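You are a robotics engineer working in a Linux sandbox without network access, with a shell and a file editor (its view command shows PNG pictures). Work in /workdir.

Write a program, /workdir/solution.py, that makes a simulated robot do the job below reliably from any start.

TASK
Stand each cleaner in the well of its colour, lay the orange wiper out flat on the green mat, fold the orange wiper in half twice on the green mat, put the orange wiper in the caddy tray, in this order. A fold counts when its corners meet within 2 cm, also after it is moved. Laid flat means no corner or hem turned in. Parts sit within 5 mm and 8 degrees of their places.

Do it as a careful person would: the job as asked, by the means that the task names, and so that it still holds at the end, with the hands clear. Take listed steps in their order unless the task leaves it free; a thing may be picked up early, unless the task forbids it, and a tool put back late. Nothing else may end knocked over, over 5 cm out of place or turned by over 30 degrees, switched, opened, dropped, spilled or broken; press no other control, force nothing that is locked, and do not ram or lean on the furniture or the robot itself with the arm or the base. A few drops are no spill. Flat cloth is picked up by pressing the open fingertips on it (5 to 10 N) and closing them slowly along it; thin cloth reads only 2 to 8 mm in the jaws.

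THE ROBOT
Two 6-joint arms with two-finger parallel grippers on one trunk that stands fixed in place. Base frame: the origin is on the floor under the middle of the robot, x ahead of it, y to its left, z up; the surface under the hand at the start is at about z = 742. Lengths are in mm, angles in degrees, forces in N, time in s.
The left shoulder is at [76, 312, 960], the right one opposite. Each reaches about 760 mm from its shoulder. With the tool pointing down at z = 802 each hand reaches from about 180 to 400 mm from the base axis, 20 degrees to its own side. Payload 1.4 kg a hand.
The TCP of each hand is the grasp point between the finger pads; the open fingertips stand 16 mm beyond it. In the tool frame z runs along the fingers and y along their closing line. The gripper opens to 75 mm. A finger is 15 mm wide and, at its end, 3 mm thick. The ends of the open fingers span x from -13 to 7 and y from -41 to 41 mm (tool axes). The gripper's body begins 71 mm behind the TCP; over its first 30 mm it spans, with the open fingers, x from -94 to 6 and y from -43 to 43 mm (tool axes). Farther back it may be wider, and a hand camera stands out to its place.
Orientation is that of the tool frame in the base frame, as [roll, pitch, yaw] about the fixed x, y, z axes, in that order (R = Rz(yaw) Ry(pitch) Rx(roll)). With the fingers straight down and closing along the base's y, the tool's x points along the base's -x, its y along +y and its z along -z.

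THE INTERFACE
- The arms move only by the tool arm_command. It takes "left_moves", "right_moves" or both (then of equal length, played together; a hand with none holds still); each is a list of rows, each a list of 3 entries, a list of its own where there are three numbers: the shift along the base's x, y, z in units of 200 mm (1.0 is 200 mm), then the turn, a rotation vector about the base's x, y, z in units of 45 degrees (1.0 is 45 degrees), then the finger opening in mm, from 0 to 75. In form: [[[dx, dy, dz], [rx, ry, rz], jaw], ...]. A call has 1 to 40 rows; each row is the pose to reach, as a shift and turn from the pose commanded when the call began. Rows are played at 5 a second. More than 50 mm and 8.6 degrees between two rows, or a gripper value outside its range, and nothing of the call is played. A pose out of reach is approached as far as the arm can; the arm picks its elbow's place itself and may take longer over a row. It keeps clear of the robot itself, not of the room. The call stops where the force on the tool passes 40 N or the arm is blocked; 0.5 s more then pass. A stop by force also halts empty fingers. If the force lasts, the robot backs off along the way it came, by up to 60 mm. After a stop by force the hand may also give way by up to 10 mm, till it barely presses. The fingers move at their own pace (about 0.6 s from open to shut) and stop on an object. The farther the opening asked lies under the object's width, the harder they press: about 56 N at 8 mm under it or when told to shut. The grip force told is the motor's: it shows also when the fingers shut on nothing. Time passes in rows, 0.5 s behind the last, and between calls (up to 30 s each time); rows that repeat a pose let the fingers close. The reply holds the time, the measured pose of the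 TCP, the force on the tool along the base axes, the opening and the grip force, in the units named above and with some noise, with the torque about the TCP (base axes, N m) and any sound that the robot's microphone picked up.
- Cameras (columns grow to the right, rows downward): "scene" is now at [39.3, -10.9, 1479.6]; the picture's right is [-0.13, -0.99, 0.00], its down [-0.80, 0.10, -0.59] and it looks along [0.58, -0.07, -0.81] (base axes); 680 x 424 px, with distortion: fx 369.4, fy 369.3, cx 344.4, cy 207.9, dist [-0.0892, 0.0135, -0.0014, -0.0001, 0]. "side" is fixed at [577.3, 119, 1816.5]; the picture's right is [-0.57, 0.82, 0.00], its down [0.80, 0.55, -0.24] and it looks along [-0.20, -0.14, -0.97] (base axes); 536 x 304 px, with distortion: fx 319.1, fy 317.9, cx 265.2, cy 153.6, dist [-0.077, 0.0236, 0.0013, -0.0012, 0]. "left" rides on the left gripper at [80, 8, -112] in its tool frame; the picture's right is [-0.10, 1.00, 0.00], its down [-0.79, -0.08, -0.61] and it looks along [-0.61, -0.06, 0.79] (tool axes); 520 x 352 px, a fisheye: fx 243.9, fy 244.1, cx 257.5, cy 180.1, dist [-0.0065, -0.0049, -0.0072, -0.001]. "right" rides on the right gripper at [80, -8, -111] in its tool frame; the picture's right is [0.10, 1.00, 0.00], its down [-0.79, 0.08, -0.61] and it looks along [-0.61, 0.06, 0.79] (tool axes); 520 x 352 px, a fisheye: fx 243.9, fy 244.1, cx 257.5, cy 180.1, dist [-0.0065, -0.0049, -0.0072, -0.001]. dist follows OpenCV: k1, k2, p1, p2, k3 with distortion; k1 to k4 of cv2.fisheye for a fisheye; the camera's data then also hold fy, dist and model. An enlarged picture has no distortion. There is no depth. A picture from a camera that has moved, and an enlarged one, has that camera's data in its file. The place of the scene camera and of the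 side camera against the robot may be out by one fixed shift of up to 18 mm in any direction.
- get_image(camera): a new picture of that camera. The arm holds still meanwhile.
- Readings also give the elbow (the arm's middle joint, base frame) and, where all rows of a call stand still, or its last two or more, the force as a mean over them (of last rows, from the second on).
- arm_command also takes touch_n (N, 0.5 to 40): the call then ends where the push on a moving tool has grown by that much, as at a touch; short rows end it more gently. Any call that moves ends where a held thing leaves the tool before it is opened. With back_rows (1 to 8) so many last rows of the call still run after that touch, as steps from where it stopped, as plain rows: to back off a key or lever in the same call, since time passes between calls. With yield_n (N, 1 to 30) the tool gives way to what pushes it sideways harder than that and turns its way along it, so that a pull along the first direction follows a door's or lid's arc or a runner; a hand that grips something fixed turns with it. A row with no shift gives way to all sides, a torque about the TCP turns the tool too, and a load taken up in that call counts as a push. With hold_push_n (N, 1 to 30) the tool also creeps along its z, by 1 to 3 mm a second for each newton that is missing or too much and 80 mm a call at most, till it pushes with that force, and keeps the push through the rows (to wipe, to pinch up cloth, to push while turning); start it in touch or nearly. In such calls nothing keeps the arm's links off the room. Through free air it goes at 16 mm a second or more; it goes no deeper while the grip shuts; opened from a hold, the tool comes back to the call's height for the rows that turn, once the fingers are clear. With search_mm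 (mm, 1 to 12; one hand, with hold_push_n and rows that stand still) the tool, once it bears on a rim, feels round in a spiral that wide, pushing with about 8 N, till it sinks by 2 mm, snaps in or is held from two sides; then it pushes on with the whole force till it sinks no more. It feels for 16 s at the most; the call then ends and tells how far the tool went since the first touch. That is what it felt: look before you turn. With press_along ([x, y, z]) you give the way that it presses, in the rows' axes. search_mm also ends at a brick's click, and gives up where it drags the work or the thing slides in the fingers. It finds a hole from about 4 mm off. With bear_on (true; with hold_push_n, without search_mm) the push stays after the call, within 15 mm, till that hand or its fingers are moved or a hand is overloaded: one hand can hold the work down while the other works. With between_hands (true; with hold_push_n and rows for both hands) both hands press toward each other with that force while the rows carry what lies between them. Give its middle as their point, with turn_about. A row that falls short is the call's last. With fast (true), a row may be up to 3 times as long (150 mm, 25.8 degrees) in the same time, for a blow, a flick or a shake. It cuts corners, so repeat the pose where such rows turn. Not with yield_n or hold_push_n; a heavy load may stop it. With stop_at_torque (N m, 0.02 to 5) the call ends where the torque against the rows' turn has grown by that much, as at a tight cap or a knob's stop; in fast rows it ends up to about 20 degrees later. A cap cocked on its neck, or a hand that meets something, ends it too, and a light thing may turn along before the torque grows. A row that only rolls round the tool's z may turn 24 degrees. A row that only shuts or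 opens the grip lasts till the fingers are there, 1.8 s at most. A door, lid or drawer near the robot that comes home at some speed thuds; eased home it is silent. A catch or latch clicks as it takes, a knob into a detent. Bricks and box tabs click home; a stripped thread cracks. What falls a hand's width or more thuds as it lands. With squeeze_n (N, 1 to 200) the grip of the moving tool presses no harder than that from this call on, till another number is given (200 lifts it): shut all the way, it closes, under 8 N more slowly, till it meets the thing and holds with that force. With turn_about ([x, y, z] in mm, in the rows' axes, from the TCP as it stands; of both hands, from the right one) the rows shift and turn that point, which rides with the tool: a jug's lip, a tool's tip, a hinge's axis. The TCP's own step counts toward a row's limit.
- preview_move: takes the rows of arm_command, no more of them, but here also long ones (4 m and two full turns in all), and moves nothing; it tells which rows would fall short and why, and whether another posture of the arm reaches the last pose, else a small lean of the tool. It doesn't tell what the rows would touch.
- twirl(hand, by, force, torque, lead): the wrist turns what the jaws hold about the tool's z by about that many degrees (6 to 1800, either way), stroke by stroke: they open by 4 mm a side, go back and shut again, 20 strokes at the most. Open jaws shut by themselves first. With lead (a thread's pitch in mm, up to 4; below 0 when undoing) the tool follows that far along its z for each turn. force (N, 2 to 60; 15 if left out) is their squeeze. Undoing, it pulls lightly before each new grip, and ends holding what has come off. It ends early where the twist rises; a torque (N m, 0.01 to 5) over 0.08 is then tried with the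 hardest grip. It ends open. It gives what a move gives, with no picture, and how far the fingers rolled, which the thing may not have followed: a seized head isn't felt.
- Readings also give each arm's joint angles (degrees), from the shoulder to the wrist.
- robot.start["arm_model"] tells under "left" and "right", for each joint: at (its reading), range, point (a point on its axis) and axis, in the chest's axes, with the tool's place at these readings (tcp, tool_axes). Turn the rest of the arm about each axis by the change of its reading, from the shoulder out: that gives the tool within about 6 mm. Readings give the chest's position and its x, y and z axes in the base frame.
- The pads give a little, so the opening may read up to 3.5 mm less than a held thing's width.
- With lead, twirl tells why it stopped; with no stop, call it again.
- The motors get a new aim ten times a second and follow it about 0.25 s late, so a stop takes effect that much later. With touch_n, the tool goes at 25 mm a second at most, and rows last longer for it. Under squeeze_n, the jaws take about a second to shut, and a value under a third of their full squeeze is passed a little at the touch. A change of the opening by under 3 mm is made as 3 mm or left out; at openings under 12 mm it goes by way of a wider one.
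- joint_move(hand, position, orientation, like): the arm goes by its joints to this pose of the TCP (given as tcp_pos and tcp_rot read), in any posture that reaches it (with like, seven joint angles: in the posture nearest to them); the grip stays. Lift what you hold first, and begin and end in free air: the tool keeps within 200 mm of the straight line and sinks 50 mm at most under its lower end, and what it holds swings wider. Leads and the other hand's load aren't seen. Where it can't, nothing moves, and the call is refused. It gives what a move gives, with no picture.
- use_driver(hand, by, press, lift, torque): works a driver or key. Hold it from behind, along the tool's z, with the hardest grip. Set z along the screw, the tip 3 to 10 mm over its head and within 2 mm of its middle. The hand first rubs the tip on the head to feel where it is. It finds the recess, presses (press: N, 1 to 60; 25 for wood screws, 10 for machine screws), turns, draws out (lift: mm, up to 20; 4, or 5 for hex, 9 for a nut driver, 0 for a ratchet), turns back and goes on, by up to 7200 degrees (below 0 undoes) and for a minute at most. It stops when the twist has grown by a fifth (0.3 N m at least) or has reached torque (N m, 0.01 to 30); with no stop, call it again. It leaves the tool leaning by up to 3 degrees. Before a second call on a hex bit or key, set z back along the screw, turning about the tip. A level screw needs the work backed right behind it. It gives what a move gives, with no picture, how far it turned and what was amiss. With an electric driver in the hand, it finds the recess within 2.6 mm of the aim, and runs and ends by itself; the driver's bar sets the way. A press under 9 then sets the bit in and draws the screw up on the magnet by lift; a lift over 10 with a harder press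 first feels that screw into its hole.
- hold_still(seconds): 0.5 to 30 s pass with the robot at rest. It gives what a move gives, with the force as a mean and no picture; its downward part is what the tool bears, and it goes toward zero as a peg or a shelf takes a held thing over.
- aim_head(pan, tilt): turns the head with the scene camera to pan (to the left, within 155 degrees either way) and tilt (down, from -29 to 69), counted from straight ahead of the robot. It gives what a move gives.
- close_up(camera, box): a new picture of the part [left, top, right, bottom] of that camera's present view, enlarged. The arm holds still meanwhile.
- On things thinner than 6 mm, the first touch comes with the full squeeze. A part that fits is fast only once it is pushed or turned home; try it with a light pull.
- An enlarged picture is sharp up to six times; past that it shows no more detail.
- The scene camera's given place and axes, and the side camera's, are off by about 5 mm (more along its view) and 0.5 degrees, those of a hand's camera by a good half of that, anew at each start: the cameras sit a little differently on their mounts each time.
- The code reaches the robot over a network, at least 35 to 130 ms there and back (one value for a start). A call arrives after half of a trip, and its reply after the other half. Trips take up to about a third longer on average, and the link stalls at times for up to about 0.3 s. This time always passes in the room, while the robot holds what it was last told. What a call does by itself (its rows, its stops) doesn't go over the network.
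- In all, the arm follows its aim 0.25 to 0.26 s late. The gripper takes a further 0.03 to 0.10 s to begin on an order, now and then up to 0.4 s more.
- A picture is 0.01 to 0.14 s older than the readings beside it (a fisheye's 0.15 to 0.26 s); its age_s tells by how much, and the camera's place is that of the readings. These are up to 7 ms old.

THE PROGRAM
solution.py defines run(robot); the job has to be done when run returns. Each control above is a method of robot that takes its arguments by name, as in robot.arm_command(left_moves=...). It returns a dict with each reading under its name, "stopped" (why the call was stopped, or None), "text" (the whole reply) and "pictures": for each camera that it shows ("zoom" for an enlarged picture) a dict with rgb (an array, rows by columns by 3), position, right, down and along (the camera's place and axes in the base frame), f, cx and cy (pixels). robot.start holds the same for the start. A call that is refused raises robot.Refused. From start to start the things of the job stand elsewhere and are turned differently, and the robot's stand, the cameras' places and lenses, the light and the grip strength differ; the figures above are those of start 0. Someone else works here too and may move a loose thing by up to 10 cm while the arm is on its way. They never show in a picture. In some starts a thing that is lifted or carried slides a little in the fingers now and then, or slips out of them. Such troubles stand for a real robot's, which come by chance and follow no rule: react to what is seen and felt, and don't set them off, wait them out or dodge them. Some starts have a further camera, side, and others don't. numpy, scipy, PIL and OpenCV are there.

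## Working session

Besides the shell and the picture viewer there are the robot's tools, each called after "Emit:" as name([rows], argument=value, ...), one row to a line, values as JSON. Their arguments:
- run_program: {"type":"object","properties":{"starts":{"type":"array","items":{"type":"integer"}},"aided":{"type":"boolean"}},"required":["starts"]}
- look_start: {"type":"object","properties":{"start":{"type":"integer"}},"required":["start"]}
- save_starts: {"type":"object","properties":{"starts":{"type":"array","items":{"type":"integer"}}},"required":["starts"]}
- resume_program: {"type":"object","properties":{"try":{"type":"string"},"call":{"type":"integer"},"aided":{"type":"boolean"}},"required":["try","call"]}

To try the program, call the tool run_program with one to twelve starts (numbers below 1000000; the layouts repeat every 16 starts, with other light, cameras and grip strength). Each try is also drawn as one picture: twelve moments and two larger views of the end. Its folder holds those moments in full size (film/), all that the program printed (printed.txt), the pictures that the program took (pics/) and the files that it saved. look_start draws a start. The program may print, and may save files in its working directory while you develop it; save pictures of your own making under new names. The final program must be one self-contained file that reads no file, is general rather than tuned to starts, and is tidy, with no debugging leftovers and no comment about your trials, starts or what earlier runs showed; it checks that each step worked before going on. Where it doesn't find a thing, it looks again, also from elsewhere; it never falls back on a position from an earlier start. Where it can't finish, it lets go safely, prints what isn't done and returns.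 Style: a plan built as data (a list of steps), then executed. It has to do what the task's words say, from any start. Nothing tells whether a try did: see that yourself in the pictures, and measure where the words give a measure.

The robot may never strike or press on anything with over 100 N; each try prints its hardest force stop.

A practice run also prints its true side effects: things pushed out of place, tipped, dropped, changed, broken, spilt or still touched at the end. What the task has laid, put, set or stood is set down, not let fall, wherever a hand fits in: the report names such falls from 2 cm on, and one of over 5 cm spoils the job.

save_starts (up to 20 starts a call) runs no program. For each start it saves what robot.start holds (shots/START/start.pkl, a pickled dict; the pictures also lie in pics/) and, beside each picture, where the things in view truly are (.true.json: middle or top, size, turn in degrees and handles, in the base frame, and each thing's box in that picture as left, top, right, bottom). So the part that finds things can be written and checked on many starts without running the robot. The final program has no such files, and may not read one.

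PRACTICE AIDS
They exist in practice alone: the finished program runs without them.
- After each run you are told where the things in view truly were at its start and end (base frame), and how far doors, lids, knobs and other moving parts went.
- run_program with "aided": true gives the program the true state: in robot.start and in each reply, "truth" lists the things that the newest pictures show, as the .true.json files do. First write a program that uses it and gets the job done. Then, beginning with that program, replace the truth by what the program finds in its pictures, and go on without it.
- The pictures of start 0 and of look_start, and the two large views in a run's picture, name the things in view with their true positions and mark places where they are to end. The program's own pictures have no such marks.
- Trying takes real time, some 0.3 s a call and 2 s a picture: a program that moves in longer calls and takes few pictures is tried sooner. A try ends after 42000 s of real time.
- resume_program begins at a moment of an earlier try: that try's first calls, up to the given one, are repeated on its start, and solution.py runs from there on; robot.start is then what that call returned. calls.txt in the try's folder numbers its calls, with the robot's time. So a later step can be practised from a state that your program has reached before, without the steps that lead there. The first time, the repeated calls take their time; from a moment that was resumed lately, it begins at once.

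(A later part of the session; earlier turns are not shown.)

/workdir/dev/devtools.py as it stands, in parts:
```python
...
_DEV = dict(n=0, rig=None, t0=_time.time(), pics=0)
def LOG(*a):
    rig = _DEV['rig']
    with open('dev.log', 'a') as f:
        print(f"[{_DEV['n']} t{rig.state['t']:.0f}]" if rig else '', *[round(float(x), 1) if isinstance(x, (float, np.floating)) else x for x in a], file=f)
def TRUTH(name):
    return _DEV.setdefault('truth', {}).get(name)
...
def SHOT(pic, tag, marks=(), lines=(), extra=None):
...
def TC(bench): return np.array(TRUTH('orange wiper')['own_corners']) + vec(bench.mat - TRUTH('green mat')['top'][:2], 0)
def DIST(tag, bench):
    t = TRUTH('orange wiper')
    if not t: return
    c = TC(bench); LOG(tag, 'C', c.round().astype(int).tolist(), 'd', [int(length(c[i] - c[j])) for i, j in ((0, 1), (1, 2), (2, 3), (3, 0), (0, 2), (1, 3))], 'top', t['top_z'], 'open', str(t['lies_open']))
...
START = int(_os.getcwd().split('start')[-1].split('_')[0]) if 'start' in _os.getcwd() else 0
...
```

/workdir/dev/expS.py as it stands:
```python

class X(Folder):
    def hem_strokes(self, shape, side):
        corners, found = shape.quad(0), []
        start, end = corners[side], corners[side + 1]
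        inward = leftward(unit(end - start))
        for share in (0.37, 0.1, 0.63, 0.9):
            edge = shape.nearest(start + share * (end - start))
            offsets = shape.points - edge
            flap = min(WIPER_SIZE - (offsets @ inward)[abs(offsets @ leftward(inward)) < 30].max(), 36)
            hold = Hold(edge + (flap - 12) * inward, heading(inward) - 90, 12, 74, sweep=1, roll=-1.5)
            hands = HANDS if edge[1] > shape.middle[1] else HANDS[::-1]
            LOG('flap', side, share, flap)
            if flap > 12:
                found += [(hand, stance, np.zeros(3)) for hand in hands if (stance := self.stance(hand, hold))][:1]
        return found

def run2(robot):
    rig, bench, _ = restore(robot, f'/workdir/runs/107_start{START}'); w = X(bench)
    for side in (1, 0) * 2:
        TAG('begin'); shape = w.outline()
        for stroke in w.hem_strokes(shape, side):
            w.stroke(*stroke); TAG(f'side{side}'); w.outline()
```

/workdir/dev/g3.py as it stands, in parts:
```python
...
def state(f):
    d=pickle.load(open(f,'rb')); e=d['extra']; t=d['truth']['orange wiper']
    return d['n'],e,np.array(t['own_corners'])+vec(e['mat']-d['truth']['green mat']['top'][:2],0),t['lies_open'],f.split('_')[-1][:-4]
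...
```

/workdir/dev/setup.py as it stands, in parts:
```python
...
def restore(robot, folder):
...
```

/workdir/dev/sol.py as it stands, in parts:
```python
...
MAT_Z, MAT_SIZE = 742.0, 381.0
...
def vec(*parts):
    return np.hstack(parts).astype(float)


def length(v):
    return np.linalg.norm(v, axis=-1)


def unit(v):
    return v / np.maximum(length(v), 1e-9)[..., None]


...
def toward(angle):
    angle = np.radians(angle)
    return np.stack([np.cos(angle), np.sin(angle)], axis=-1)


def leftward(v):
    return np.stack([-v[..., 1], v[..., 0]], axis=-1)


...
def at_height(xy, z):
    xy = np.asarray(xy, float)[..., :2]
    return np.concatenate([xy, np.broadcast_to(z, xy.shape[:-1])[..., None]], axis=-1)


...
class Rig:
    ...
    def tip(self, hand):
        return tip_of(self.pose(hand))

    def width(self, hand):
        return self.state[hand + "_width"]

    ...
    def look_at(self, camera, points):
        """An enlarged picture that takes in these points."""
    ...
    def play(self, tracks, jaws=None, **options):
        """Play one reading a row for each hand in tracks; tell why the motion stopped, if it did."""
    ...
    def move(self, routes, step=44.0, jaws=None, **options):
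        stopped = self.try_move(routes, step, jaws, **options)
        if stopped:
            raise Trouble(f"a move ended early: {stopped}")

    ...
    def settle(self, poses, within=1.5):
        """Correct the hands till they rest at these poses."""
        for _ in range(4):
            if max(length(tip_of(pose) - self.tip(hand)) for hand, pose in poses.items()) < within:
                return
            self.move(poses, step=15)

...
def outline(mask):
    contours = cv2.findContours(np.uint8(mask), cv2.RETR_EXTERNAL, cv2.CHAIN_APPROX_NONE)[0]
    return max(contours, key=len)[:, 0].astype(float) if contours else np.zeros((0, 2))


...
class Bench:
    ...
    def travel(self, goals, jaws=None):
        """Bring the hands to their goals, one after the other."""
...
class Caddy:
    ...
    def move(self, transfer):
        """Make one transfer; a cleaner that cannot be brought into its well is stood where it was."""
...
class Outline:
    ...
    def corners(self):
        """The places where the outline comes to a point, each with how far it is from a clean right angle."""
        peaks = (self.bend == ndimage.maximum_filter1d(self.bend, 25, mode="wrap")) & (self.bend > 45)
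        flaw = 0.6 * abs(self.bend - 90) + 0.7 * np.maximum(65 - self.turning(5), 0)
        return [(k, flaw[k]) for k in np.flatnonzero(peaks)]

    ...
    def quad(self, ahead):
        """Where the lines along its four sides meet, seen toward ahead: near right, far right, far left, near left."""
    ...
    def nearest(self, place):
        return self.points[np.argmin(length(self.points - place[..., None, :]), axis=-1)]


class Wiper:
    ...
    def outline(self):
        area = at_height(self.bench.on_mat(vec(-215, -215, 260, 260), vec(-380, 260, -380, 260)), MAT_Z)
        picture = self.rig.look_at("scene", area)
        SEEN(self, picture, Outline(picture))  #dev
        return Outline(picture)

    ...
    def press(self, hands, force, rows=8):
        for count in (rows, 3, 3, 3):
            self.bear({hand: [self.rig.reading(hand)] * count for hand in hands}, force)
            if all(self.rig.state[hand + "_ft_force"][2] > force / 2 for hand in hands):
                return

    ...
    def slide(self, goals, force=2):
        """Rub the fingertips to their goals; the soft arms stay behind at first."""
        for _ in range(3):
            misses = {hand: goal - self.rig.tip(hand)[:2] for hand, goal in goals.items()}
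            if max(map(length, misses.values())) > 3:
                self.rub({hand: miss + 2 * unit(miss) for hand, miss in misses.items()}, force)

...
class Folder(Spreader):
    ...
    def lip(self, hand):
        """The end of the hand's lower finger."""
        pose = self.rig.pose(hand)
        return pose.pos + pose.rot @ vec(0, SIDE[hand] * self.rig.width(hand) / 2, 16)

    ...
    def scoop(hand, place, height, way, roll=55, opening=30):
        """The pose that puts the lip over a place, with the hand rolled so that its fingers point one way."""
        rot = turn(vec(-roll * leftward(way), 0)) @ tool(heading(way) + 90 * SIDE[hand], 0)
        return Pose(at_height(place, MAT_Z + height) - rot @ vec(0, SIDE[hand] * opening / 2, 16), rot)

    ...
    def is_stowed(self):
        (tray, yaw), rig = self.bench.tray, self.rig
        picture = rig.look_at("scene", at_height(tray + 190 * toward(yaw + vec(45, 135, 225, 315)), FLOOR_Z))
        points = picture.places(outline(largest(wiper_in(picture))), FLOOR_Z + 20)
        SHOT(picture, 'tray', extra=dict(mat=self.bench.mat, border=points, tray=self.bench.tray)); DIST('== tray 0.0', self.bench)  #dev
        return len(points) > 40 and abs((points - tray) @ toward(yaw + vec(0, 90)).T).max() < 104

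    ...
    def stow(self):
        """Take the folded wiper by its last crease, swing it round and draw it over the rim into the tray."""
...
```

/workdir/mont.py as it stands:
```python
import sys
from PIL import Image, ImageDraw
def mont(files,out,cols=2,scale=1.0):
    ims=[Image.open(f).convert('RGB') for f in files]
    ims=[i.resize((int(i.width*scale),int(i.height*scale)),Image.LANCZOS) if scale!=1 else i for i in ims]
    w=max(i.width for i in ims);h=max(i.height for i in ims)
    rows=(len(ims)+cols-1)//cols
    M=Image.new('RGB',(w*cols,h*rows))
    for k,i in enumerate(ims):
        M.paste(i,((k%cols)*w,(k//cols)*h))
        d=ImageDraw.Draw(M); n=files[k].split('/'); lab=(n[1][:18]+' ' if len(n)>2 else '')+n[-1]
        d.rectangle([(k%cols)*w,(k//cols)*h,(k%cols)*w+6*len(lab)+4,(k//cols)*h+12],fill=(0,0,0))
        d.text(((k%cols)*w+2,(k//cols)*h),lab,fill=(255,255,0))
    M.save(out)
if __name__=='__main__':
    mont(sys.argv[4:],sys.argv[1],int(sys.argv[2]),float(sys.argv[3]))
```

```bash
cd /workdir; cat src/60_cloth.py
```

```text
# ---------------------------------------------------------------- the wiper

# How to set the open fingertips down to either side of a spot. The hand's azimuth may be off by about play, or by a
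# whole period. With sweep 0 the fingers meet at the spot; with 1 or -1 the one to the left or right stays where it
# is, and the other, lowered by a roll of the hand, comes to it.
Hold = namedtuple("Hold", "spot azimuth play opening sweep period roll", defaults=(56, 0, 180, 0))
Stance = namedtuple("Stance", "pose opening shift")


def wiper_in(picture):
    """The wiper's pixels, without the dim glow that it casts on a hand."""
    orange, brightness = mask_of(picture, "orange"), picture.rgb.max(axis=-1)
    return orange & (brightness > 0.35 * np.median(np.append(brightness[orange], 0)))


class Outline:
    """The wiper's outline on the table, anticlockwise, a point every 2 mm."""

    def __init__(self, picture):
        cloth = largest(wiper_in(picture))
        points = picture.places(outline(cloth), MAT_Z + 3)
        if len(points) < 40:
            raise Trouble("the wiper is not to be seen")
        points = ndimage.gaussian_filter1d(points, 1.0, axis=0, mode="wrap")
        if cv2.contourArea(np.float32(points), True) < 0:
            points = points[::-1]
        closed = np.vstack([points, points[:1]])
        walked = np.cumsum(vec(0, length(np.diff(closed, axis=0))))
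        steps = np.arange(0, walked[-1], 2.0)
        self.points = np.stack([np.interp(steps, walked, closed[:, k]) for k in (0, 1)], axis=-1)
        self.share = cv2.contourArea(np.float32(self.points)) / WIPER_SIZE ** 2
        self.middle = self.points.mean(axis=0)
        self.bend = self.turning(15)
        self.plain = self.plainness(picture, ndimage.binary_erosion(cloth))

    def __getitem__(self, k):
        return self.points[k % len(self.points)]

    def turning(self, span):
        """By how many degrees the outline turns at each of its points."""
        k = np.arange(len(self.points))
        return wrap(heading(self[k + span] - self[k]) - heading(self[k] - self[k - span]))

    def plainness(self, picture, cloth):
        """From 0 to 1 for each point: a hem on the mat has the wiper's plain colour, a fold has lights and shades."""
        k = np.arange(len(self.points))
        band = self.points + np.multiply.outer(np.arange(2.5, 20, 1.5), leftward(unit(self[k + 3] - self[k - 3])))
        plain = np.median(picture.rgb[cloth], axis=0)
        shade = length(cv2.GaussianBlur((picture.rgb - plain) * cloth[..., None], (0, 0), 1.2)) / length(plain)
        return np.interp(sample(shade, picture.pixels(at_height(band, MAT_Z + 3))).max(axis=0), (0.05, 0.13), (1, 0))

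    def inward(self, k):
        return unit(leftward(unit(self[k + 18] - self[k]) - unit(self[k - 18] - self[k])))

    def corners(self):
        """The places where the outline comes to a point, each with how far it is from a clean right angle."""
        peaks = (self.bend == ndimage.maximum_filter1d(self.bend, 25, mode="wrap")) & (self.bend > 45)
        flaw = 0.6 * abs(self.bend - 90) + 0.7 * np.maximum(65 - self.turning(5), 0)
        return [(k, flaw[k]) for k in np.flatnonzero(peaks)]

    def straight_from(self, k, way):
        """The far end of the nearly straight stretch that runs from point k one way, and its worth."""
        best = (-np.inf, k)
        for count in range(40, 175):
            end = (k + way * count) % len(self.points)
            chord = self[end] - self[k]
            bulge = abs((self[k + way * np.arange(count)] - self[k]) @ leftward(unit(chord))).max()
            if length(chord) > WIPER_SIZE + 12 or bulge > 36:
                break
            best = max(best, (length(chord) - 4 * bulge + 0.6 * min(self.bend[end], 90), end))
        return best[::-1]

    def quad(self, ahead):
        """Where the lines along its four sides meet, seen toward ahead: near right, far right, far left, near left."""
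        yaw = ahead + wrap(cv2.minAreaRect(np.float32(self.points))[2] - ahead, 90)
        normals = toward(yaw + vec(180, 270, 0, 90))
        out = self.points @ normals.T
        nearest, lines = np.argmax(out - out.max(axis=0), axis=1), []
        for side, normal in enumerate(normals):
            points = self.points[nearest == side]
            along = points @ leftward(normal)
            points = points[abs(along - (along.max() + along.min()) / 2) < 0.42 * np.ptp(along) + 1]
            way, point = cv2.fitLine(np.float32(points), cv2.DIST_L1, 0, 0.01, 0.01).reshape(2, 2)
            normal = leftward(way) if abs(way @ normal) < 0.5 else normal
            lines.append(vec(normal, -normal @ point))
        meets = np.cross(lines, np.roll(lines, -1, axis=0))
        return meets[:, :2] / meets[:, 2:]

    def ends(self, ahead):
        """Its points that stand out farthest toward the corners of its quad."""
        corners = self.quad(ahead)
        outward = unit(corners - np.roll(corners, 1, axis=0)) + unit(corners - np.roll(corners, -1, axis=0))
        return np.argmax(self.points @ outward.T, axis=0)

    def nearest(self, place):
        return self.points[np.argmin(length(self.points - place[..., None, :]), axis=-1)]


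class Wiper:
    """Seeing, pinching and carrying the orange wiper."""

    def __init__(self, bench):
        self.bench, self.rig = bench, bench.rig

    def outline(self):
        area = at_height(self.bench.on_mat(vec(-215, -215, 260, 260), vec(-380, 260, -380, 260)), MAT_Z)
        picture = self.rig.look_at("scene", area)
        SEEN(self, picture, Outline(picture))  #dev
        return Outline(picture)

    def stance(self, hand, hold, walls=()):
        """The way, nearest to the one wished for, to set both fingertips on the table; or None."""
        turns, tips = (grid.ravel() for grid in np.meshgrid(np.arange(-180, 180, 5.0), np.arange(-35, 36, 5.0)))
        off = wrap(turns, hold.period)
        ahead = toward(hold.azimuth + off)
        rots = turn(at_height(hold.roll * (hold.sweep or 1) * ahead, 0)) @ tool(hold.azimuth + turns, tips)
        shifts = at_height(hold.opening / 2 * hold.sweep * leftward(ahead), 0)
        poses = tip_pose(at_height(hold.spot, MAT_Z + 2), rots)
        room = np.min([self.rig.arms[hand].room(shifted(poses, shift)) for shift in (0, shifts + 26 * UP, 26 * UP)], axis=0)
        cost = (abs(off) * 10 / hold.play + 1.5 * np.maximum(abs(off) - hold.play, 0) + 0.5 * abs(tips)
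                + 0.1 * abs(wrap(hold.azimuth + turns) + 45 * SIDE[hand]) + 3 * np.maximum(min(14, 2 + hold.play) - room, 0))
        body = np.vstack([gripper_points(hold.opening) + [0, side * hold.opening / 4, 0] for side in {hold.sweep, -hold.sweep}])
        halfway = self.bench.cheapest(hand, shifted(poses, shifts / 2), np.where(room > 4, cost, np.inf), body, walls)
        if halfway is None:
            return None
        shift = at_height(tip_of(halfway)[:2] - hold.spot, 0)
        return Stance(shifted(halfway, -shift), hold.opening, 2 * shift)

    def stances(self, holds):
        walls, found, limbs = walls_between({hand: hold.spot for hand, hold in holds.items()}), {}, []
        for hand in sorted(holds, key=lambda hand: -holds[hand].spot[0]):
            found[hand] = self.stance(hand, holds[hand], walls[hand] + limbs)
            if not found[hand]:
                raise Trouble("the wiper lies where the hands have no room")
            pose, _, shift = found[hand]
            limbs = [Link(start - lift, end - lift, radius) for lift in (0 * UP, shift + 30 * UP)
                     for start, end, radius in self.rig.arms[hand].limbs(shifted(pose, lift))]
        return found

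    def hover(self, stances, height=13):
        """Bring the fingertips to rest just above their spots."""
        self.bench.travel({hand: shifted(stance.pose, (height + 13) * UP) for hand, stance in stances.items()},
                          {hand: stance.opening for hand, stance in stances.items()})
        self.rig.settle({hand: shifted(stance.pose, height * UP) for hand, stance in stances.items()})

    def bear(self, tracks, force, jaws=None):
        """Play rows while the hands press on the table; tell whether a fold that gave way ended them early."""
        stopped = self.rig.play(tracks, jaws, hold_push_n=force, press_along=[0, 0, -1])
        if stopped and "left the tool" not in stopped:
            raise Trouble(f"a hand has met something: {stopped}")
        return bool(stopped)

    def press(self, hands, force, rows=8):
        for count in (rows, 3, 3, 3):
            self.bear({hand: [self.rig.reading(hand)] * count for hand in hands}, force)
            if all(self.rig.state[hand + "_ft_force"][2] > force / 2 for hand in hands):
                return

    def rub(self, shifts, force=2, opening=None):
        """Move the hands along the table while they press on it."""
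        shares = np.linspace(0, 1, 3 + int(max(map(length, shifts.values())) / 7))[1:]
        self.bear({hand: [shifted(self.rig.reading(hand), vec(share * shift, 0)) for share in shares]
                   for hand, shift in shifts.items()}, force, opening and dict.fromkeys(shifts, shares * opening))

    def slide(self, goals, force=2):
        """Rub the fingertips to their goals; the soft arms stay behind at first."""
        for _ in range(3):
            misses = {hand: goal - self.rig.tip(hand)[:2] for hand, goal in goals.items()}
            if max(map(length, misses.values())) > 3:
                self.rub({hand: miss + 2 * unit(miss) for hand, miss in misses.items()}, force)

    def raise_hands(self, hands, height=30):
        self.rig.try_move({hand: shifted(self.rig.pose(hand), height * UP) for hand in hands}, step=15)

    def pinch(self, stances, height=13):
        self.hover(stances, height)
        return self.nip(stances)

    def nip(self, stances):
        """Press the open fingertips on the cloth, shut them and lift a little; tell whether all have cloth."""
        rig = self.rig
        self.press(stances, 8, 7)
        for hand in stances: HAND(hand, f'down {tip_of(stances[hand].pose)}')  #dev
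        for hand in stances:
            rig.arms[hand].lower(0.4 * np.clip(rig.tip(hand)[2] - MAT_Z - 3, -6, 6))
        for _ in range(4):
            jaws = {hand: vec(np.linspace(max(rig.width(hand), 7), 7, 7), 0, 0, 0) for hand in stances}
            tracks = {hand: [shifted(rig.reading(hand), stance.shift * (jaws[hand][0] - jaw) / stance.opening)
                             for jaw in jaws[hand]] for hand, stance in stances.items()}
            if not self.bear(tracks, 8, jaws):
                break
        for hand in stances: HAND(hand, 'shut')  #dev
        self.raise_hands(stances)
        LOG('NIP', [rig.width(hand) for hand in stances])  #dev
        return self.holds(stances)

    def holds(self, hands=HANDS):
        return all(self.rig.jaw[hand] == 0 and self.rig.width(hand) > 0.5 for hand in hands)

    def lead(self, legs, step=30, stiffness=(0, 0, 0)):
        """Lead the hands along; each leg tells for each of them where its fingertips are to be and its wished turn."""
        rig = self.rig
        routes = {hand: [rig.pose(hand)] for hand in legs[0]}
        for start, end in zip([{hand: Pose(rig.tip(hand), rig.pose(hand).rot) for hand in routes}] + legs, legs):
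            count = 1 + int(max(max(length(end[hand].pos - start[hand].pos) / 70,
                                    length(turn_between(start[hand].rot, end[hand].rot)) / 20) for hand in routes))
            for share in np.arange(1, count + 1) / count:
                wishes = {hand: between(start[hand], end[hand], share) for hand in routes}
                walls, limbs = walls_between({hand: wish.pos for hand, wish in wishes.items()}), []
                for hand in sorted(routes, key=lambda hand: -wishes[hand].pos[0]):
                    pose = self.bench.aloft(hand, *wishes[hand], walls=walls[hand] + limbs, opening=rig.jaw[hand] + 4,
                                            after=routes[hand][-1], stiffness=stiffness)
                    routes[hand].append(shifted(pose, rig.jaw[hand] / 2 * abs(pose.rot[2, 1]) * UP))
                    limbs = rig.arms[hand].limbs(pose)
        rig.move({hand: route[1:] for hand, route in routes.items()}, step)

    def let_go(self, hands=HANDS):
        """Bring what the hands hold down to the mat, open them and draw them aside."""
        rig, bench = self.rig, self.bench
        laden = [hand for hand in hands if self.holds([hand])]
        if laden:
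            middle = np.mean([rig.tip(hand) for hand in laden], axis=0)
            shift = (np.clip(middle[:2], bench.mat - 70, bench.mat + 70) - middle[:2]) * (middle[2] > MAT_Z + 60)
            with contextlib.suppress(Trouble):
                self.lead([{hand: Pose(at_height(rig.tip(hand)[:2] + shift, z), rig.pose(hand).rot) for hand in laden}
                           for z in (middle[2], MAT_Z + 20)])
        rig.stand({hand: [max(rig.jaw[hand], opening) for opening in (20, 40)] for hand in hands})
        bench.park(*sorted(hands, key=lambda hand: rig.tip(hand)[0]))
```

```bash
cd /workdir; grep -n -A9 -E "^def (ZOOM|PEEK|VIEW|TC|restore)\b" dev/devtools.py dev/setup.py | cut -d- -f3- | cut -c1-220 | head -70; cat build.sh; tail -5 dev/expS.py; cat dev/expF.py; sed -n '370,382p' runs/116_start226/calls.txt | cut -c1-120
```

```text
def DIST(tag, bench):
    t = TRUTH('orange wiper')
    if not t: return
    c = TC(bench); LOG(tag, 'C', c.round().astype(int).tolist(), 'd', [int(length(c[i] - c[j])) for i, j in ((0, 1), (1, 2), (2, 3), (3, 0), (0, 2), (1, 3))], 'top', t['top_z'], 'open', str(t['lies_open']))
def SEEN(w, picture, shape):
    tag = _DEV.pop('tag', 'look')
    SHOT(picture, tag, marks=TC(w.bench) if TRUTH('orange wiper') else [], extra=dict(border=shape.points, mat=w.bench.mat, yaw=w.bench.mat_yaw))
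    DIST(f'== {tag} {shape.share:.3f}', w.bench)
dev/devtools.py:43:def PEEK(w, tag, hand): SHOT(w.rig.look(hand), tag); DIST(tag, w.bench); HAND(hand)
def ARCH(w, tag, a, u):
    SHOT(w.rig.look('right'), tag, extra=dict(a=a, u=u)); HAND('right', tag)
    if TRUTH('orange wiper'): LOG('   rel', ((TC(w.bench) - w.rig.tip('right')) @ np.array([vec(u, 0), vec(leftward(u), 0), UP]).T).round().astype(int).tolist(), 'top', _DEV['top'])
def FLAPS(w, a, u):
    if TRUTH('orange wiper'): _DEV['top'] = (TC(w.bench)[:, :2] - a) @ leftward(u) > 0; LOG('flaps', (TC(w.bench)[:, :2] - a) @ leftward(u))
def EDGE(): return 3 + 3 * (START % 2)
def LIMIT(w):
    if w.rig.state['t'] > _DEV.get('limit', 1e9): raise RuntimeError('time limit')
def _plain(x):

50]) + (200 if place is None else 150) * toward(np.arange(4) * 90), 760)), tag, marks=TC(w.bench)); DIST(tag, w.bench)
CFG = dict(depth=68, roll=5, last=46, mouth=45, off=62, opening=36)
dev/devtools.py:120:def ZOOM(w, tag, hand, place): SHOT(w.rig.look_at(hand, [at_height(place + 55 * toward(a), z) for a in range(0, 360, 90) for z in (742, 765)]), tag, extra=dict(place=place, mat=w.bench.mat)); DIST(tag
CFG.update(mouth=26, side=16, lifts=2)
CFG.update(side=5, roll=8, push=24, more=14, lift=14)
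CFG.update(side=9, roll=10, push=24, gap=5, opening=24, off=16)
CFG.update(side=7, roll=5.5, push=16, gap=5, opening=42, off=16)
CFG.update(side=7, roll=8.5, push=17, gap=5, opening=31, off=14)
CFG.update(side=7, roll=7.5, push=19, gap=5, opening=31, off=14, rub=8, rows=[[(10, 5, 30), (12, 8, 30), (13, 9, 24)], [(13, 9, 17), (13, 10, 11), (13, 10, 6), (13, 10, 0), (13, 10, 0)]])
CFG.update(side=2, back=22, twist=55, roll=10, push=24, gap=5, opening=24, off=14, rub=4, rows=[[(6, 5, 30), (7, 10, 30), (9, 11, 24)], [(10, 11, 17), (10, 12, 11), (10, 12, 6), (10, 12, 0), (10, 12, 0)]])
CFG.update(side=6, back=19, rub=5, rows=[[(6, 5, 30), (7, 10, 30), (9, 11, 24), (10, 11, 18), (10, 12, 13), (10, 12, 8), (10, 12, 0), (10, 12, 0)]])
CFG.update(under=11, troll=15, crows=[[(12, 3, 30), (13, 4, 24), (13, 5, 18), (13, 6, 13), (13, 7, 0), (13, 7, 0)]])

dev/setup.py:25:def restore(robot, folder):
    for cam in ('scene', 'left', 'right'):
        r = robot.get_image(camera=cam); robot.start.setdefault('pictures', {})[cam] = r['pictures'][cam]
        robot.start.update({k: v for k, v in r.items() if k != 'pictures'})
    rig = Rig(robot); bench = Bench(rig); w = Wiper(bench); s = _pickle.load(open(folder + '/state.pkl', 'rb'))
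    for h in HANDS: rig.arms[h].errors = s['errors'][h]
    rig.scene_error = Pose(*s['scene']); bench.mat, bench.mat_yaw = s['mat'], s['yaw']; _DEV['truth'] = s['truth']; _DEV['rig'] = rig
    bench.things = {k: globals()[n](*v) for k, (n, v) in s['things'].items()}; furnish(bench)
    return rig, bench, w

#!/bin/bash
# ./build.sh [extra files appended]  -> solution.py ; also dev/sol.py (sources only, importable)
cd /workdir; cat src/*.py > dev/sol.py; cat src/*.py "$@" > solution.py; python3 -c "import ast;ast.parse(open('solution.py').read())"
    rig, bench, _ = restore(robot, f'/workdir/runs/107_start{START}'); w = X(bench)
    for side in (1, 0) * 2:
        TAG('begin'); shape = w.outline()
        for stroke in w.hem_strokes(shape, side):
            w.stroke(*stroke); TAG(f'side{side}'); w.outline()

_BEGIN = BEGIN
def BEGIN(step):
    n = step.actions[-1].__name__
    if n == 'spread' and 'limit' not in _DEV:
        bench = step.actions[-1].__self__.bench; _DEV['limit'] = bench.rig.state['t'] + CFG['limit']; _DEV['bench'] = bench; save(bench.rig, bench); LOG('SEATED')
    _BEGIN(step)

def run2(robot):
    for t in robot.start.get('truth', []): _DEV.setdefault('truth', {})[t['name']] = t
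    _DEV.setdefault('truth', {})
    LOG('LEFT', [s.name for s in execute(plan(Rig(robot)))])
370 688.8 s close_up
371 689.0 s close_up
372 689.1 s close_up
373 689.6 s close_up
374 692.4 s arm_command
375 693.4 s arm_command
376 695.7 s arm_command
377 697.3 s arm_command
378 699.2 s arm_command
379 701.2 s arm_command
380 701.3 s get_image
381 703.4 s arm_command
382 705.1 s arm_command
```

```bash
cd /workdir; grep -n "START" dev/devtools.py dev/setup.py | head -5 | cut -c1-200; cat > dev/expG.py <<'E'

class G(Folder):
    def peek(self, tag, edge):
        rig = self.rig
        box = [at_height(edge + [0, 10] + 45 * toward(a), z) for a in range(0, 360, 90) for z in (742, 775)]
        SHOT(rig.look_at('right', box), tag + '_r')
        SHOT(rig.look_at('scene', [at_height(edge + [0, 60] + 125 * toward(a), 750) for a in range(0, 360, 90)]), tag + '_s')
        DIST('> ' + tag, self.bench); LOG('>    lip', self.lip('right') - vec(edge, MAT_Z), 'w', rig.width('right'), rig.state['right_ft_force'])

    def gather(self, edge, inward):
        rig, hand = self.rig, "right"
        self.bench.travel({hand: self.scoop(hand, edge - 16 * inward, 28, inward)}, {hand: 36})
        rig.settle({hand: self.scoop(hand, edge - 10 * inward, 12, inward, opening=36)})
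        self.press([hand], 3)
        self.peek('down', edge)
        floor = self.lip(hand)[2] - 2.4
        self.slide({hand: edge + 11 * inward + (rig.tip(hand) - self.lip(hand))[:2]}, 3)
        self.peek('slid', edge)
        for part in ([(12, 3, 30), (13, 4, 24), (13, 5, 18)], [(13, 6, 13), (13, 7, 0), (13, 7, 0)]):
            track = [self.scoop(hand, edge + depth * inward, floor - MAT_Z + height, inward, opening=jaw) for depth, height, jaw in part]
            rig.play({hand: list(map(rig.arms[hand].told, track))}, {hand: [p[2] for p in part]})
            self.peek(f'jaw{part[-1][2]}', edge)
        rig.move({hand: self.scoop(hand, edge + 8 * inward, 14, inward, 15, 0)}, 10)
        self.peek('up', edge)

def run2(robot):
    rig, bench, _ = restore(robot, f'/workdir/runs/116_start{START}'); w = G(bench)
    shape = w.outline(); corners = shape.quad(0); way = leftward(unit(corners[0] - corners[1]))
    w.gather(shape.nearest(corners[:2].mean(axis=0)), -way)
E
./build.sh dev/devtools.py dev/setup.py dev/expG.py
```

```text
dev/devtools.py:49:def EDGE(): return 3 + 3 * (START % 2)
dev/devtools.py:58:START = int(_os.getcwd().split('start')[-1].split('_')[0]) if 'start' in _os.getcwd() else 0
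dev/devtools.py:83:    if shape: _DEV['along'] = 48 if START % 2 and shape.share > .8 else 32
dev/devtools.py:98:def SPLAY(): return 8 * (START % 2)
dev/devtools.py:137:CFG.update(along=(20, 46, 58)[START % 3], wide=60, long=9)
```

Emit:
resume_program(try="116_start226", call=372, aided=true)

```text
start 226: the program ran to its end; ended at 704 s after 22 calls; force stops 0; side effects: wiper is still touched; picture: runs/117_start226/film.png
truly, at the start (base frame, mm): contact cleaner can middle [621.0, 71.0, 802.0], turned 49.0 degrees; alcohol bottle middle [662.0, -186.0, 790.0], turned -121.0 degrees; swab tube middle [610.0, -21.0, 785.0], turned -82.0 degrees; grease pen middle [540.0, 108.0, 795.0], turned -113.0 degrees; orange wiper middle [430.0, -224.0, 759.0], its own corners [[546.0, -219.0, 745.0], [480.0, -278.0, 743.0], [341.0, -205.0, 744.0], [394.0, -110.0, 752.0]], 30% lying open; green mat top [410.0, -245.0, 742.0], turned 90.0 degrees; caddy tray top [344.0, 80.0, 744.0], turned 90.0 degrees; blue lead middle [344.0, 383.0, 743.0]; brown lead middle [344.0, 485.0, 743.0]; black lead middle [344.0, 281.0, 743.0]; blue plug middle [472.0, 407.0, 746.0], turned -90.0 degrees; brown plug middle [472.0, 461.0, 746.0], turned -90.0 degrees; blue plug middle [472.0, 359.0, 746.0], turned -90.0 degrees; brown plug middle [472.0, 509.0, 746.0], turned -90.0 degrees; black plug middle [472.0, 305.0, 746.0], turned -90.0 degrees; black plug middle [472.0, 257.0, 746.0], turned -90.0 degrees
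truly, at the end (base frame, mm): contact cleaner can middle [473.0, 147.0, 807.0], turned 11.0 degrees; alcohol bottle middle [474.0, 95.0, 795.0], turned -93.0 degrees; swab tube middle [474.0, 47.0, 790.0], turned -32.0 degrees; grease pen middle [474.0, 8.0, 800.0], turned -45.0 degrees; orange wiper middle [337.0, -159.0, 748.0], its own corners [[268.0, -88.0, 748.0], [267.0, -94.0, 744.0], [269.0, -90.0, 743.0], [264.0, -107.0, 748.0]], 23% lying open; green mat top [410.0, -245.0, 742.0], turned 90.0 degrees; caddy tray top [344.0, 80.0, 744.0], turned 90.0 degrees; brown lead middle [344.0, 485.0, 743.0]; blue lead middle [344.0, 383.0, 743.0]; brown plug middle [472.0, 509.0, 746.0], turned -90.0 degrees; brown plug middle [472.0, 461.0, 746.0], turned -90.0 degrees; blue plug middle [472.0, 407.0, 746.0], turned -90.0 degrees; cleaning caddy middle [375.0, 80.0, 759.0], turned -90.0 degrees; blue plug middle [472.0, 359.0, 746.0], turned -90.0 degrees; black lead middle [344.0, 281.0, 743.0]; black plug middle [472.0, 305.0, 746.0], turned -90.0 degrees
```

```bash
cd /workdir; grep -E '> |==' runs/117_start226/dev.log | cut -c1-170; python mont.py v/m.png 5 0.62 runs/117_start226/my/*_r.jpg runs/117_start226/my/*_s.jpg; head -3 runs/117_start226/calls.txt
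```

```text
[1 t689] == look 0.254 C [[264, -89, 748], [263, -95, 744], [265, -91, 743], [259, -104, 748]] d [7, 4, 15, 15, 5, 10] top 763.0 open 0.27
[7 t696] > down C [[264, -89, 748], [263, -95, 744], [265, -91, 743], [259, -104, 748]] d [7, 4, 15, 15, 5, 10] top 763.0 open 0.27
[7 t696] >    lip [ 0.6 -9.6 -0.5] w 36.0 [0.6, -2.0, 3.8]
[10 t698] > slid C [[264, -89, 748], [263, -95, 744], [265, -91, 743], [259, -104, 748]] d [7, 4, 15, 15, 5, 10] top 763.0 open 0.27
[10 t698] >    lip [ 0.5  9.9 -0.1] w 36.0 [0.7, -2.7, 0.8]
[13 t699] > jaw18 C [[264, -89, 748], [263, -95, 744], [265, -91, 743], [259, -104, 748]] d [7, 4, 15, 15, 5, 10] top 765.0 open 0.26
[13 t699] >    lip [-0.2 15.9  1.7] w 18.4 [-1.6, 0.8, 1.0]
[16 t701] > jaw0 C [[265, -92, 748], [264, -97, 744], [265, -94, 743], [261, -111, 748]] d [6, 3, 18, 19, 5, 14] top 774.0 open 0.26
[16 t701] >    lip [ 0.2 14.7  6. ] w 3.1 [-0.5, 2.7, 2.0]
[19 t704] > up C [[266, -92, 748], [265, -98, 744], [266, -94, 743], [262, -110, 748]] d [7, 4, 17, 18, 5, 13] top 781.0 open 0.23
[19 t704] >    lip [ 0.2 17.8 14.7] w 2.8 [0.6, 2.8, 2.2]
1 1.0 s arm_command
2 3.2 s arm_command
3 4.3 s aim_head
```

View /workdir/v/m.png

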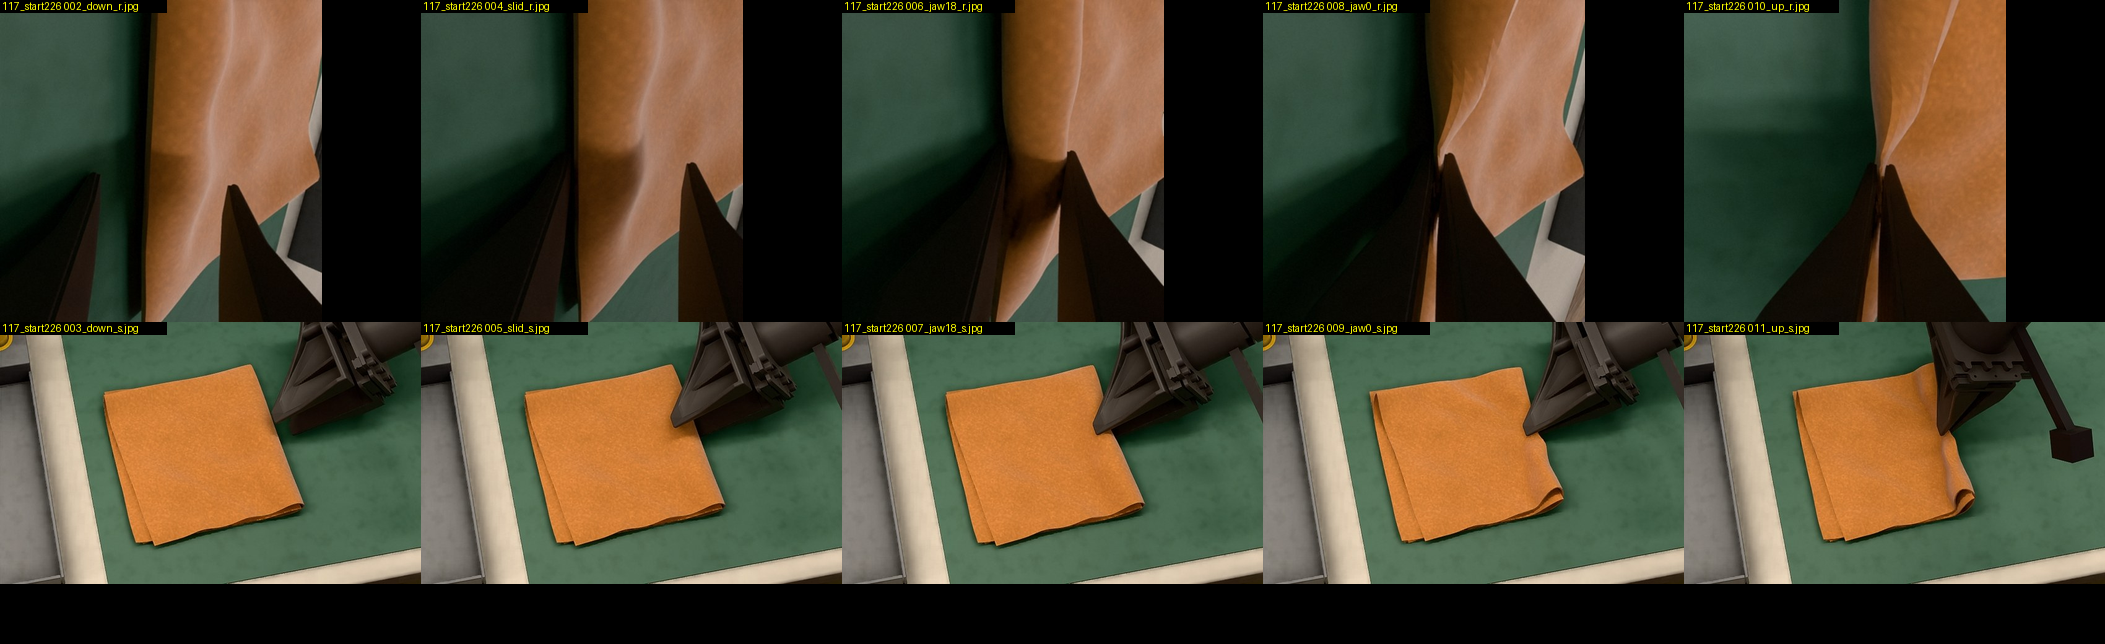

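```bash
cd /workdir; cat > dev/expG.py <<'E'

def POP():
    lines = open('/workdir/dev/queue.txt').read().strip().split('\n')
    open('/workdir/dev/queue.txt', 'w').write('\n'.join(lines[1:]))
    return eval(f'dict({lines[0]})')

def REL(w, tag):
    c = TC(w.bench); o = _DEV.setdefault('ord', np.argsort(c[:, 2], kind='stable'))
    LOG('>', tag, round(max(length(a - b) for a in c for b in c)), (c[o] - c[o[0]])[1:].round().astype(int).tolist(), c[o[0]].round(), TRUTH('orange wiper')['top_z'])

class G(Folder):
    def peek(self, tag, edge):
        rig = self.rig
        box = [at_height(edge + [0, 10] + 45 * toward(a), z) for a in range(0, 360, 90) for z in (742, 775)]
        SHOT(rig.look_at('right', box), tag + '_r')
        SHOT(rig.look_at('scene', [at_height(edge + [0, 60] + 125 * toward(a), 750) for a in range(0, 360, 90)]), tag + '_s')
        REL(self, tag); LOG('>    lip', self.lip('right') - vec(edge, MAT_Z), 'w', rig.width('right'), rig.state['right_gripper_force'])

    def gather(self, edge, inward):
        rig, hand, P = self.rig, "right", _DEV['P']
        edge = edge + P.get('d', 0) * inward - P.get('far', 0) * leftward(inward); roll = P.get('roll', 55); op = P.get('op', 36)
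        self.bench.travel({hand: self.scoop(hand, edge - 16 * inward, 28, inward, roll)}, {hand: op})
        rig.settle({hand: self.scoop(hand, edge - 10 * inward, 12, inward, roll, opening=op)})
        self.press([hand], 3)
        floor = self.lip(hand)[2] - 2.4
        self.slide({hand: edge + 11 * inward + (rig.tip(hand) - self.lip(hand))[:2]}, 3)
        self.peek('slid', edge)
        for part in P.get('rows', [[(12, 3, 30), (13, 4, 24), (13, 5, 18), (13, 6, 13), (13, 7, 0), (13, 7, 0)]]):
            track = [self.scoop(hand, edge + depth * inward, floor - MAT_Z + height, inward, roll, opening=jaw) for depth, height, jaw in part]
            rig.play({hand: list(map(rig.arms[hand].told, track))}, {hand: [p[2] for p in part]})
        self.peek('shut', edge)
        rig.move({hand: self.scoop(hand, edge + 8 * inward, 14, inward, 15, 0)}, 10)
        self.peek('up', edge)

def run2(robot):
    _DEV['P'] = P = POP()
    rig, bench, _ = restore(robot, f'/workdir/runs/116_start{START}'); w = G(bench); LOG('>', P)
    if P.get('tray'):
        w.outline(); REL(w, 'begin'); w.stow(); w.is_stowed(); REL(w, 'tray'); return
    shape = w.outline(); REL(w, 'begin'); corners = shape.quad(0); way = leftward(unit(corners[0] - corners[1]))
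    w.gather(shape.nearest(corners[:2].mean(axis=0)), -way)
E
./build.sh dev/devtools.py dev/setup.py dev/expG.py; printf 'd=0\nd=0\nd=5\nd=-5\n' > dev/queue.txt; grep -B1 "taken C" runs/116_start227/dev.log | cut -c1-40; grep -B1 "taken C" runs/116_start223/dev.log | cut -c1-40
```

```text
[490 t993] == look 0.247 C [[269, -44, 7
[498 t1006] taken C [[269, -44, 749], [2
[808 t1532] == look 0.249 C [[274, -27, 
[815 t1544] taken C [[274, -30, 746], [2
```

Emit:
resume_program(try="116_start227", call=489, aided=true)

```text
start 227: the program ran to its end; ended at 1007 s after 17 calls; force stops 0; side effects: wiper is still touched; picture: runs/118_start227/film.png
truly, at the start (base frame, mm): contact cleaner can middle [503.0, 42.0, 802.0], turned 78.0 degrees; alcohol bottle middle [603.0, 73.0, 790.0], turned 135.0 degrees; swab tube middle [517.0, 159.0, 785.0], turned -176.0 degrees; grease pen middle [502.0, 112.0, 795.0], turned -76.0 degrees; orange wiper middle [415.0, -214.0, 759.0], its own corners [[509.0, -150.0, 743.0], [477.0, -241.0, 743.0], [357.0, -245.0, 743.0], [383.0, -133.0, 766.0]], 29% lying open; green mat top [360.0, -195.0, 742.0], turned 90.0 degrees; caddy tray top [294.0, 130.0, 744.0], turned 90.0 degrees; blue lead middle [294.0, 433.0, 743.0]; brown lead middle [294.0, 535.0, 743.0]; black lead middle [294.0, 331.0, 743.0]; blue plug middle [422.0, 457.0, 746.0], turned -90.0 degrees; blue plug middle [422.0, 409.0, 746.0], turned -90.0 degrees; brown plug middle [422.0, 511.0, 746.0], turned -90.0 degrees; black plug middle [422.0, 355.0, 746.0], turned -90.0 degrees; brown plug middle [422.0, 559.0, 746.0], turned -90.0 degrees; black plug middle [422.0, 307.0, 746.0], turned -90.0 degrees
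truly, at the end (base frame, mm): contact cleaner can middle [423.0, 198.0, 807.0], turned 18.0 degrees; alcohol bottle middle [424.0, 144.0, 795.0], turned 74.0 degrees; swab tube middle [422.0, 96.0, 790.0], turned -96.0 degrees; grease pen middle [423.0, 57.0, 800.0], turned -170.0 degrees; orange wiper middle [341.0, -119.0, 749.0], its own corners [[278.0, -44.0, 748.0], [284.0, -46.0, 752.0], [271.0, -53.0, 750.0], [277.0, -46.0, 743.0]], 24% lying open; green mat top [360.0, -195.0, 742.0], turned 90.0 degrees; caddy tray top [294.0, 130.0, 744.0], turned 90.0 degrees; brown lead middle [294.0, 535.0, 743.0]; blue lead middle [294.0, 433.0, 743.0]; brown plug middle [422.0, 511.0, 746.0], turned -90.0 degrees; blue plug middle [422.0, 457.0, 746.0], turned -90.0 degrees; brown plug middle [422.0, 559.0, 746.0], turned -90.0 degrees; blue plug middle [422.0, 409.0, 746.0], turned -90.0 degrees; black plug middle [422.0, 355.0, 746.0], turned -90.0 degrees; black lead middle [294.0, 331.0, 743.0]; black plug middle [422.0, 307.0, 746.0], turned -90.0 degrees
```

Emit:
resume_program(try="116_start226", call=372, aided=true)

```text
start 226: the program ran to its end; ended at 701 s after 16 calls; force stops 0; side effects: wiper is still touched; picture: runs/119_start226/film.png
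truly, at the start (base frame, mm): contact cleaner can middle [621.0, 71.0, 802.0], turned 49.0 degrees; alcohol bottle middle [662.0, -186.0, 790.0], turned -121.0 degrees; swab tube middle [610.0, -21.0, 785.0], turned -82.0 degrees; grease pen middle [540.0, 108.0, 795.0], turned -113.0 degrees; orange wiper middle [430.0, -224.0, 759.0], its own corners [[546.0, -219.0, 745.0], [480.0, -278.0, 743.0], [341.0, -205.0, 744.0], [394.0, -110.0, 752.0]], 30% lying open; green mat top [410.0, -245.0, 742.0], turned 90.0 degrees; caddy tray top [344.0, 80.0, 744.0], turned 90.0 degrees; blue lead middle [344.0, 383.0, 743.0]; brown lead middle [344.0, 485.0, 743.0]; black lead middle [344.0, 281.0, 743.0]; blue plug middle [472.0, 407.0, 746.0], turned -90.0 degrees; brown plug middle [472.0, 461.0, 746.0], turned -90.0 degrees; blue plug middle [472.0, 359.0, 746.0], turned -90.0 degrees; brown plug middle [472.0, 509.0, 746.0], turned -90.0 degrees; black plug middle [472.0, 305.0, 746.0], turned -90.0 degrees; black plug middle [472.0, 257.0, 746.0], turned -90.0 degrees
truly, at the end (base frame, mm): contact cleaner can middle [473.0, 147.0, 807.0], turned 11.0 degrees; alcohol bottle middle [474.0, 95.0, 795.0], turned -93.0 degrees; swab tube middle [474.0, 47.0, 790.0], turned -32.0 degrees; grease pen middle [474.0, 8.0, 800.0], turned -45.0 degrees; orange wiper middle [338.0, -165.0, 748.0], its own corners [[270.0, -92.0, 748.0], [268.0, -98.0, 744.0], [270.0, -94.0, 743.0], [266.0, -109.0, 748.0]], 26% lying open; green mat top [410.0, -245.0, 742.0], turned 90.0 degrees; caddy tray top [344.0, 80.0, 744.0], turned 90.0 degrees; brown lead middle [344.0, 485.0, 743.0]; blue lead middle [344.0, 383.0, 743.0]; brown plug middle [472.0, 509.0, 746.0], turned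 -90.0 degrees; brown plug middle [472.0, 461.0, 746.0], turned -90.0 degrees; blue plug middle [472.0, 407.0, 746.0], turned -90.0 degrees; blue plug middle [472.0, 359.0, 746.0], turned -90.0 degrees; black lead middle [344.0, 281.0, 743.0]; cleaning caddy middle [375.0, 80.0, 759.0], turned -90.0 degrees; black plug middle [472.0, 305.0, 746.0], turned -90.0 degrees
```

Emit:
resume_program(try="116_start226", call=372, aided=true)

```text
start 226: the program ran to its end; ended at 701 s after 16 calls; force stops 0; side effects: wiper is still touched; picture: runs/120_start226/film.png
truly, at the start (base frame, mm): contact cleaner can middle [621.0, 71.0, 802.0], turned 49.0 degrees; alcohol bottle middle [662.0, -186.0, 790.0], turned -121.0 degrees; swab tube middle [610.0, -21.0, 785.0], turned -82.0 degrees; grease pen middle [540.0, 108.0, 795.0], turned -113.0 degrees; orange wiper middle [430.0, -224.0, 759.0], its own corners [[546.0, -219.0, 745.0], [480.0, -278.0, 743.0], [341.0, -205.0, 744.0], [394.0, -110.0, 752.0]], 30% lying open; green mat top [410.0, -245.0, 742.0], turned 90.0 degrees; caddy tray top [344.0, 80.0, 744.0], turned 90.0 degrees; blue lead middle [344.0, 383.0, 743.0]; brown lead middle [344.0, 485.0, 743.0]; black lead middle [344.0, 281.0, 743.0]; blue plug middle [472.0, 407.0, 746.0], turned -90.0 degrees; brown plug middle [472.0, 461.0, 746.0], turned -90.0 degrees; blue plug middle [472.0, 359.0, 746.0], turned -90.0 degrees; brown plug middle [472.0, 509.0, 746.0], turned -90.0 degrees; black plug middle [472.0, 305.0, 746.0], turned -90.0 degrees; black plug middle [472.0, 257.0, 746.0], turned -90.0 degrees
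truly, at the end (base frame, mm): contact cleaner can middle [473.0, 147.0, 807.0], turned 11.0 degrees; alcohol bottle middle [474.0, 95.0, 795.0], turned -93.0 degrees; swab tube middle [474.0, 47.0, 790.0], turned -32.0 degrees; grease pen middle [474.0, 8.0, 800.0], turned -45.0 degrees; orange wiper middle [337.0, -165.0, 749.0], its own corners [[269.0, -92.0, 748.0], [268.0, -97.0, 744.0], [270.0, -94.0, 743.0], [261.0, -117.0, 750.0]], 24% lying open; green mat top [410.0, -245.0, 742.0], turned 90.0 degrees; caddy tray top [344.0, 80.0, 744.0], turned 90.0 degrees; brown lead middle [344.0, 485.0, 743.0]; blue lead middle [344.0, 383.0, 743.0]; brown plug middle [472.0, 509.0, 746.0], turned -90.0 degrees; brown plug middle [472.0, 461.0, 746.0], turned -90.0 degrees; blue plug middle [472.0, 407.0, 746.0], turned -90.0 degrees; blue plug middle [472.0, 359.0, 746.0], turned -90.0 degrees; cleaning caddy middle [375.0, 80.0, 759.0], turned -90.0 degrees; black lead middle [344.0, 281.0, 743.0]; black plug middle [472.0, 305.0, 746.0], turned -90.0 degrees
```

```bash
cd /workdir; for r in 118 119 120; do grep -E '> ' runs/${r}_start*/dev.log | cut -c1-150; done; python mont.py v/m.png 6 0.52 $(for r in 118 119 120; do ls runs/${r}_start*/my/*_r.jpg; ls runs/${r}_start*/my/*_s.jpg; done)
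```

```text
[0 t993] > {'d': 0}
[1 t993] > begin 10 [[0, 2, 5], [6, 1, 8], [2, 3, 9]] [269. -46. 743.] 767.0
[8 t1002] > slid 10 [[0, 2, 4], [6, 1, 8], [2, 3, 9]] [269. -46. 743.] 768.0
[8 t1002] >    lip [ 1.3 10.2  4.1] w 36.1 0.0
[11 t1005] > shut 15 [[0, 2, 5], [6, 0, 9], [-7, -7, 7]] [269. -46. 743.] 765.0
[11 t1005] >    lip [ 0.3 15.6  9.3] w 4.4 38.3
[14 t1007] > up 15 [[1, 2, 5], [7, 0, 9], [-6, -7, 7]] [269. -47. 743.] 775.0
[14 t1007] >    lip [-0.2 13.6 14.3] w 4.4 38.8
[0 t689] > {'d': 0}
[1 t689] > begin 16 [[-2, -4, 1], [-1, 2, 5], [-6, -13, 5]] [265. -91. 743.] 763.0
[7 t697] > slid 16 [[-2, -4, 1], [-1, 2, 5], [-6, -13, 5]] [265. -91. 743.] 763.0
[7 t697] >    lip [ 0.6 10.2 -0.2] w 36.0 0.1
[10 t699] > shut 16 [[-2, -4, 1], [-1, 2, 5], [-4, -14, 5]] [265. -92. 743.] 769.0
[10 t699] >    lip [ 1.5 13.9  1.9] w 8.5 38.4
[13 t701] > up 17 [[-2, -4, 1], [0, 2, 5], [-4, -15, 5]] [268. -98. 743.] 778.0
[13 t701] >    lip [-0.2  4.9 11.9] w 8.2 36.3
[0 t689] > {'d': 5}
[1 t689] > begin 16 [[-2, -4, 1], [-1, 2, 5], [-6, -13, 5]] [265. -91. 743.] 763.0
[7 t697] > slid 16 [[-2, -4, 1], [-1, 2, 5], [-6, -13, 5]] [265. -91. 743.] 764.0
[7 t697] >    lip [ 0.2 10.4 -0.4] w 36.0 0.1
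[10 t699] > shut 27 [[-2, -3, 1], [-1, 3, 6], [-8, -23, 7]] [265. -92. 743.] 765.0
[10 t699] >    lip [ 0.8 15.8  3.1] w 3.8 34.1
[13 t701] > up 26 [[-2, -3, 1], [-1, 2, 5], [-9, -23, 7]] [268. -98. 743.] 778.0
[13 t701] >    lip [-0.7  9.9 12.2] w 3.8 34.0
```

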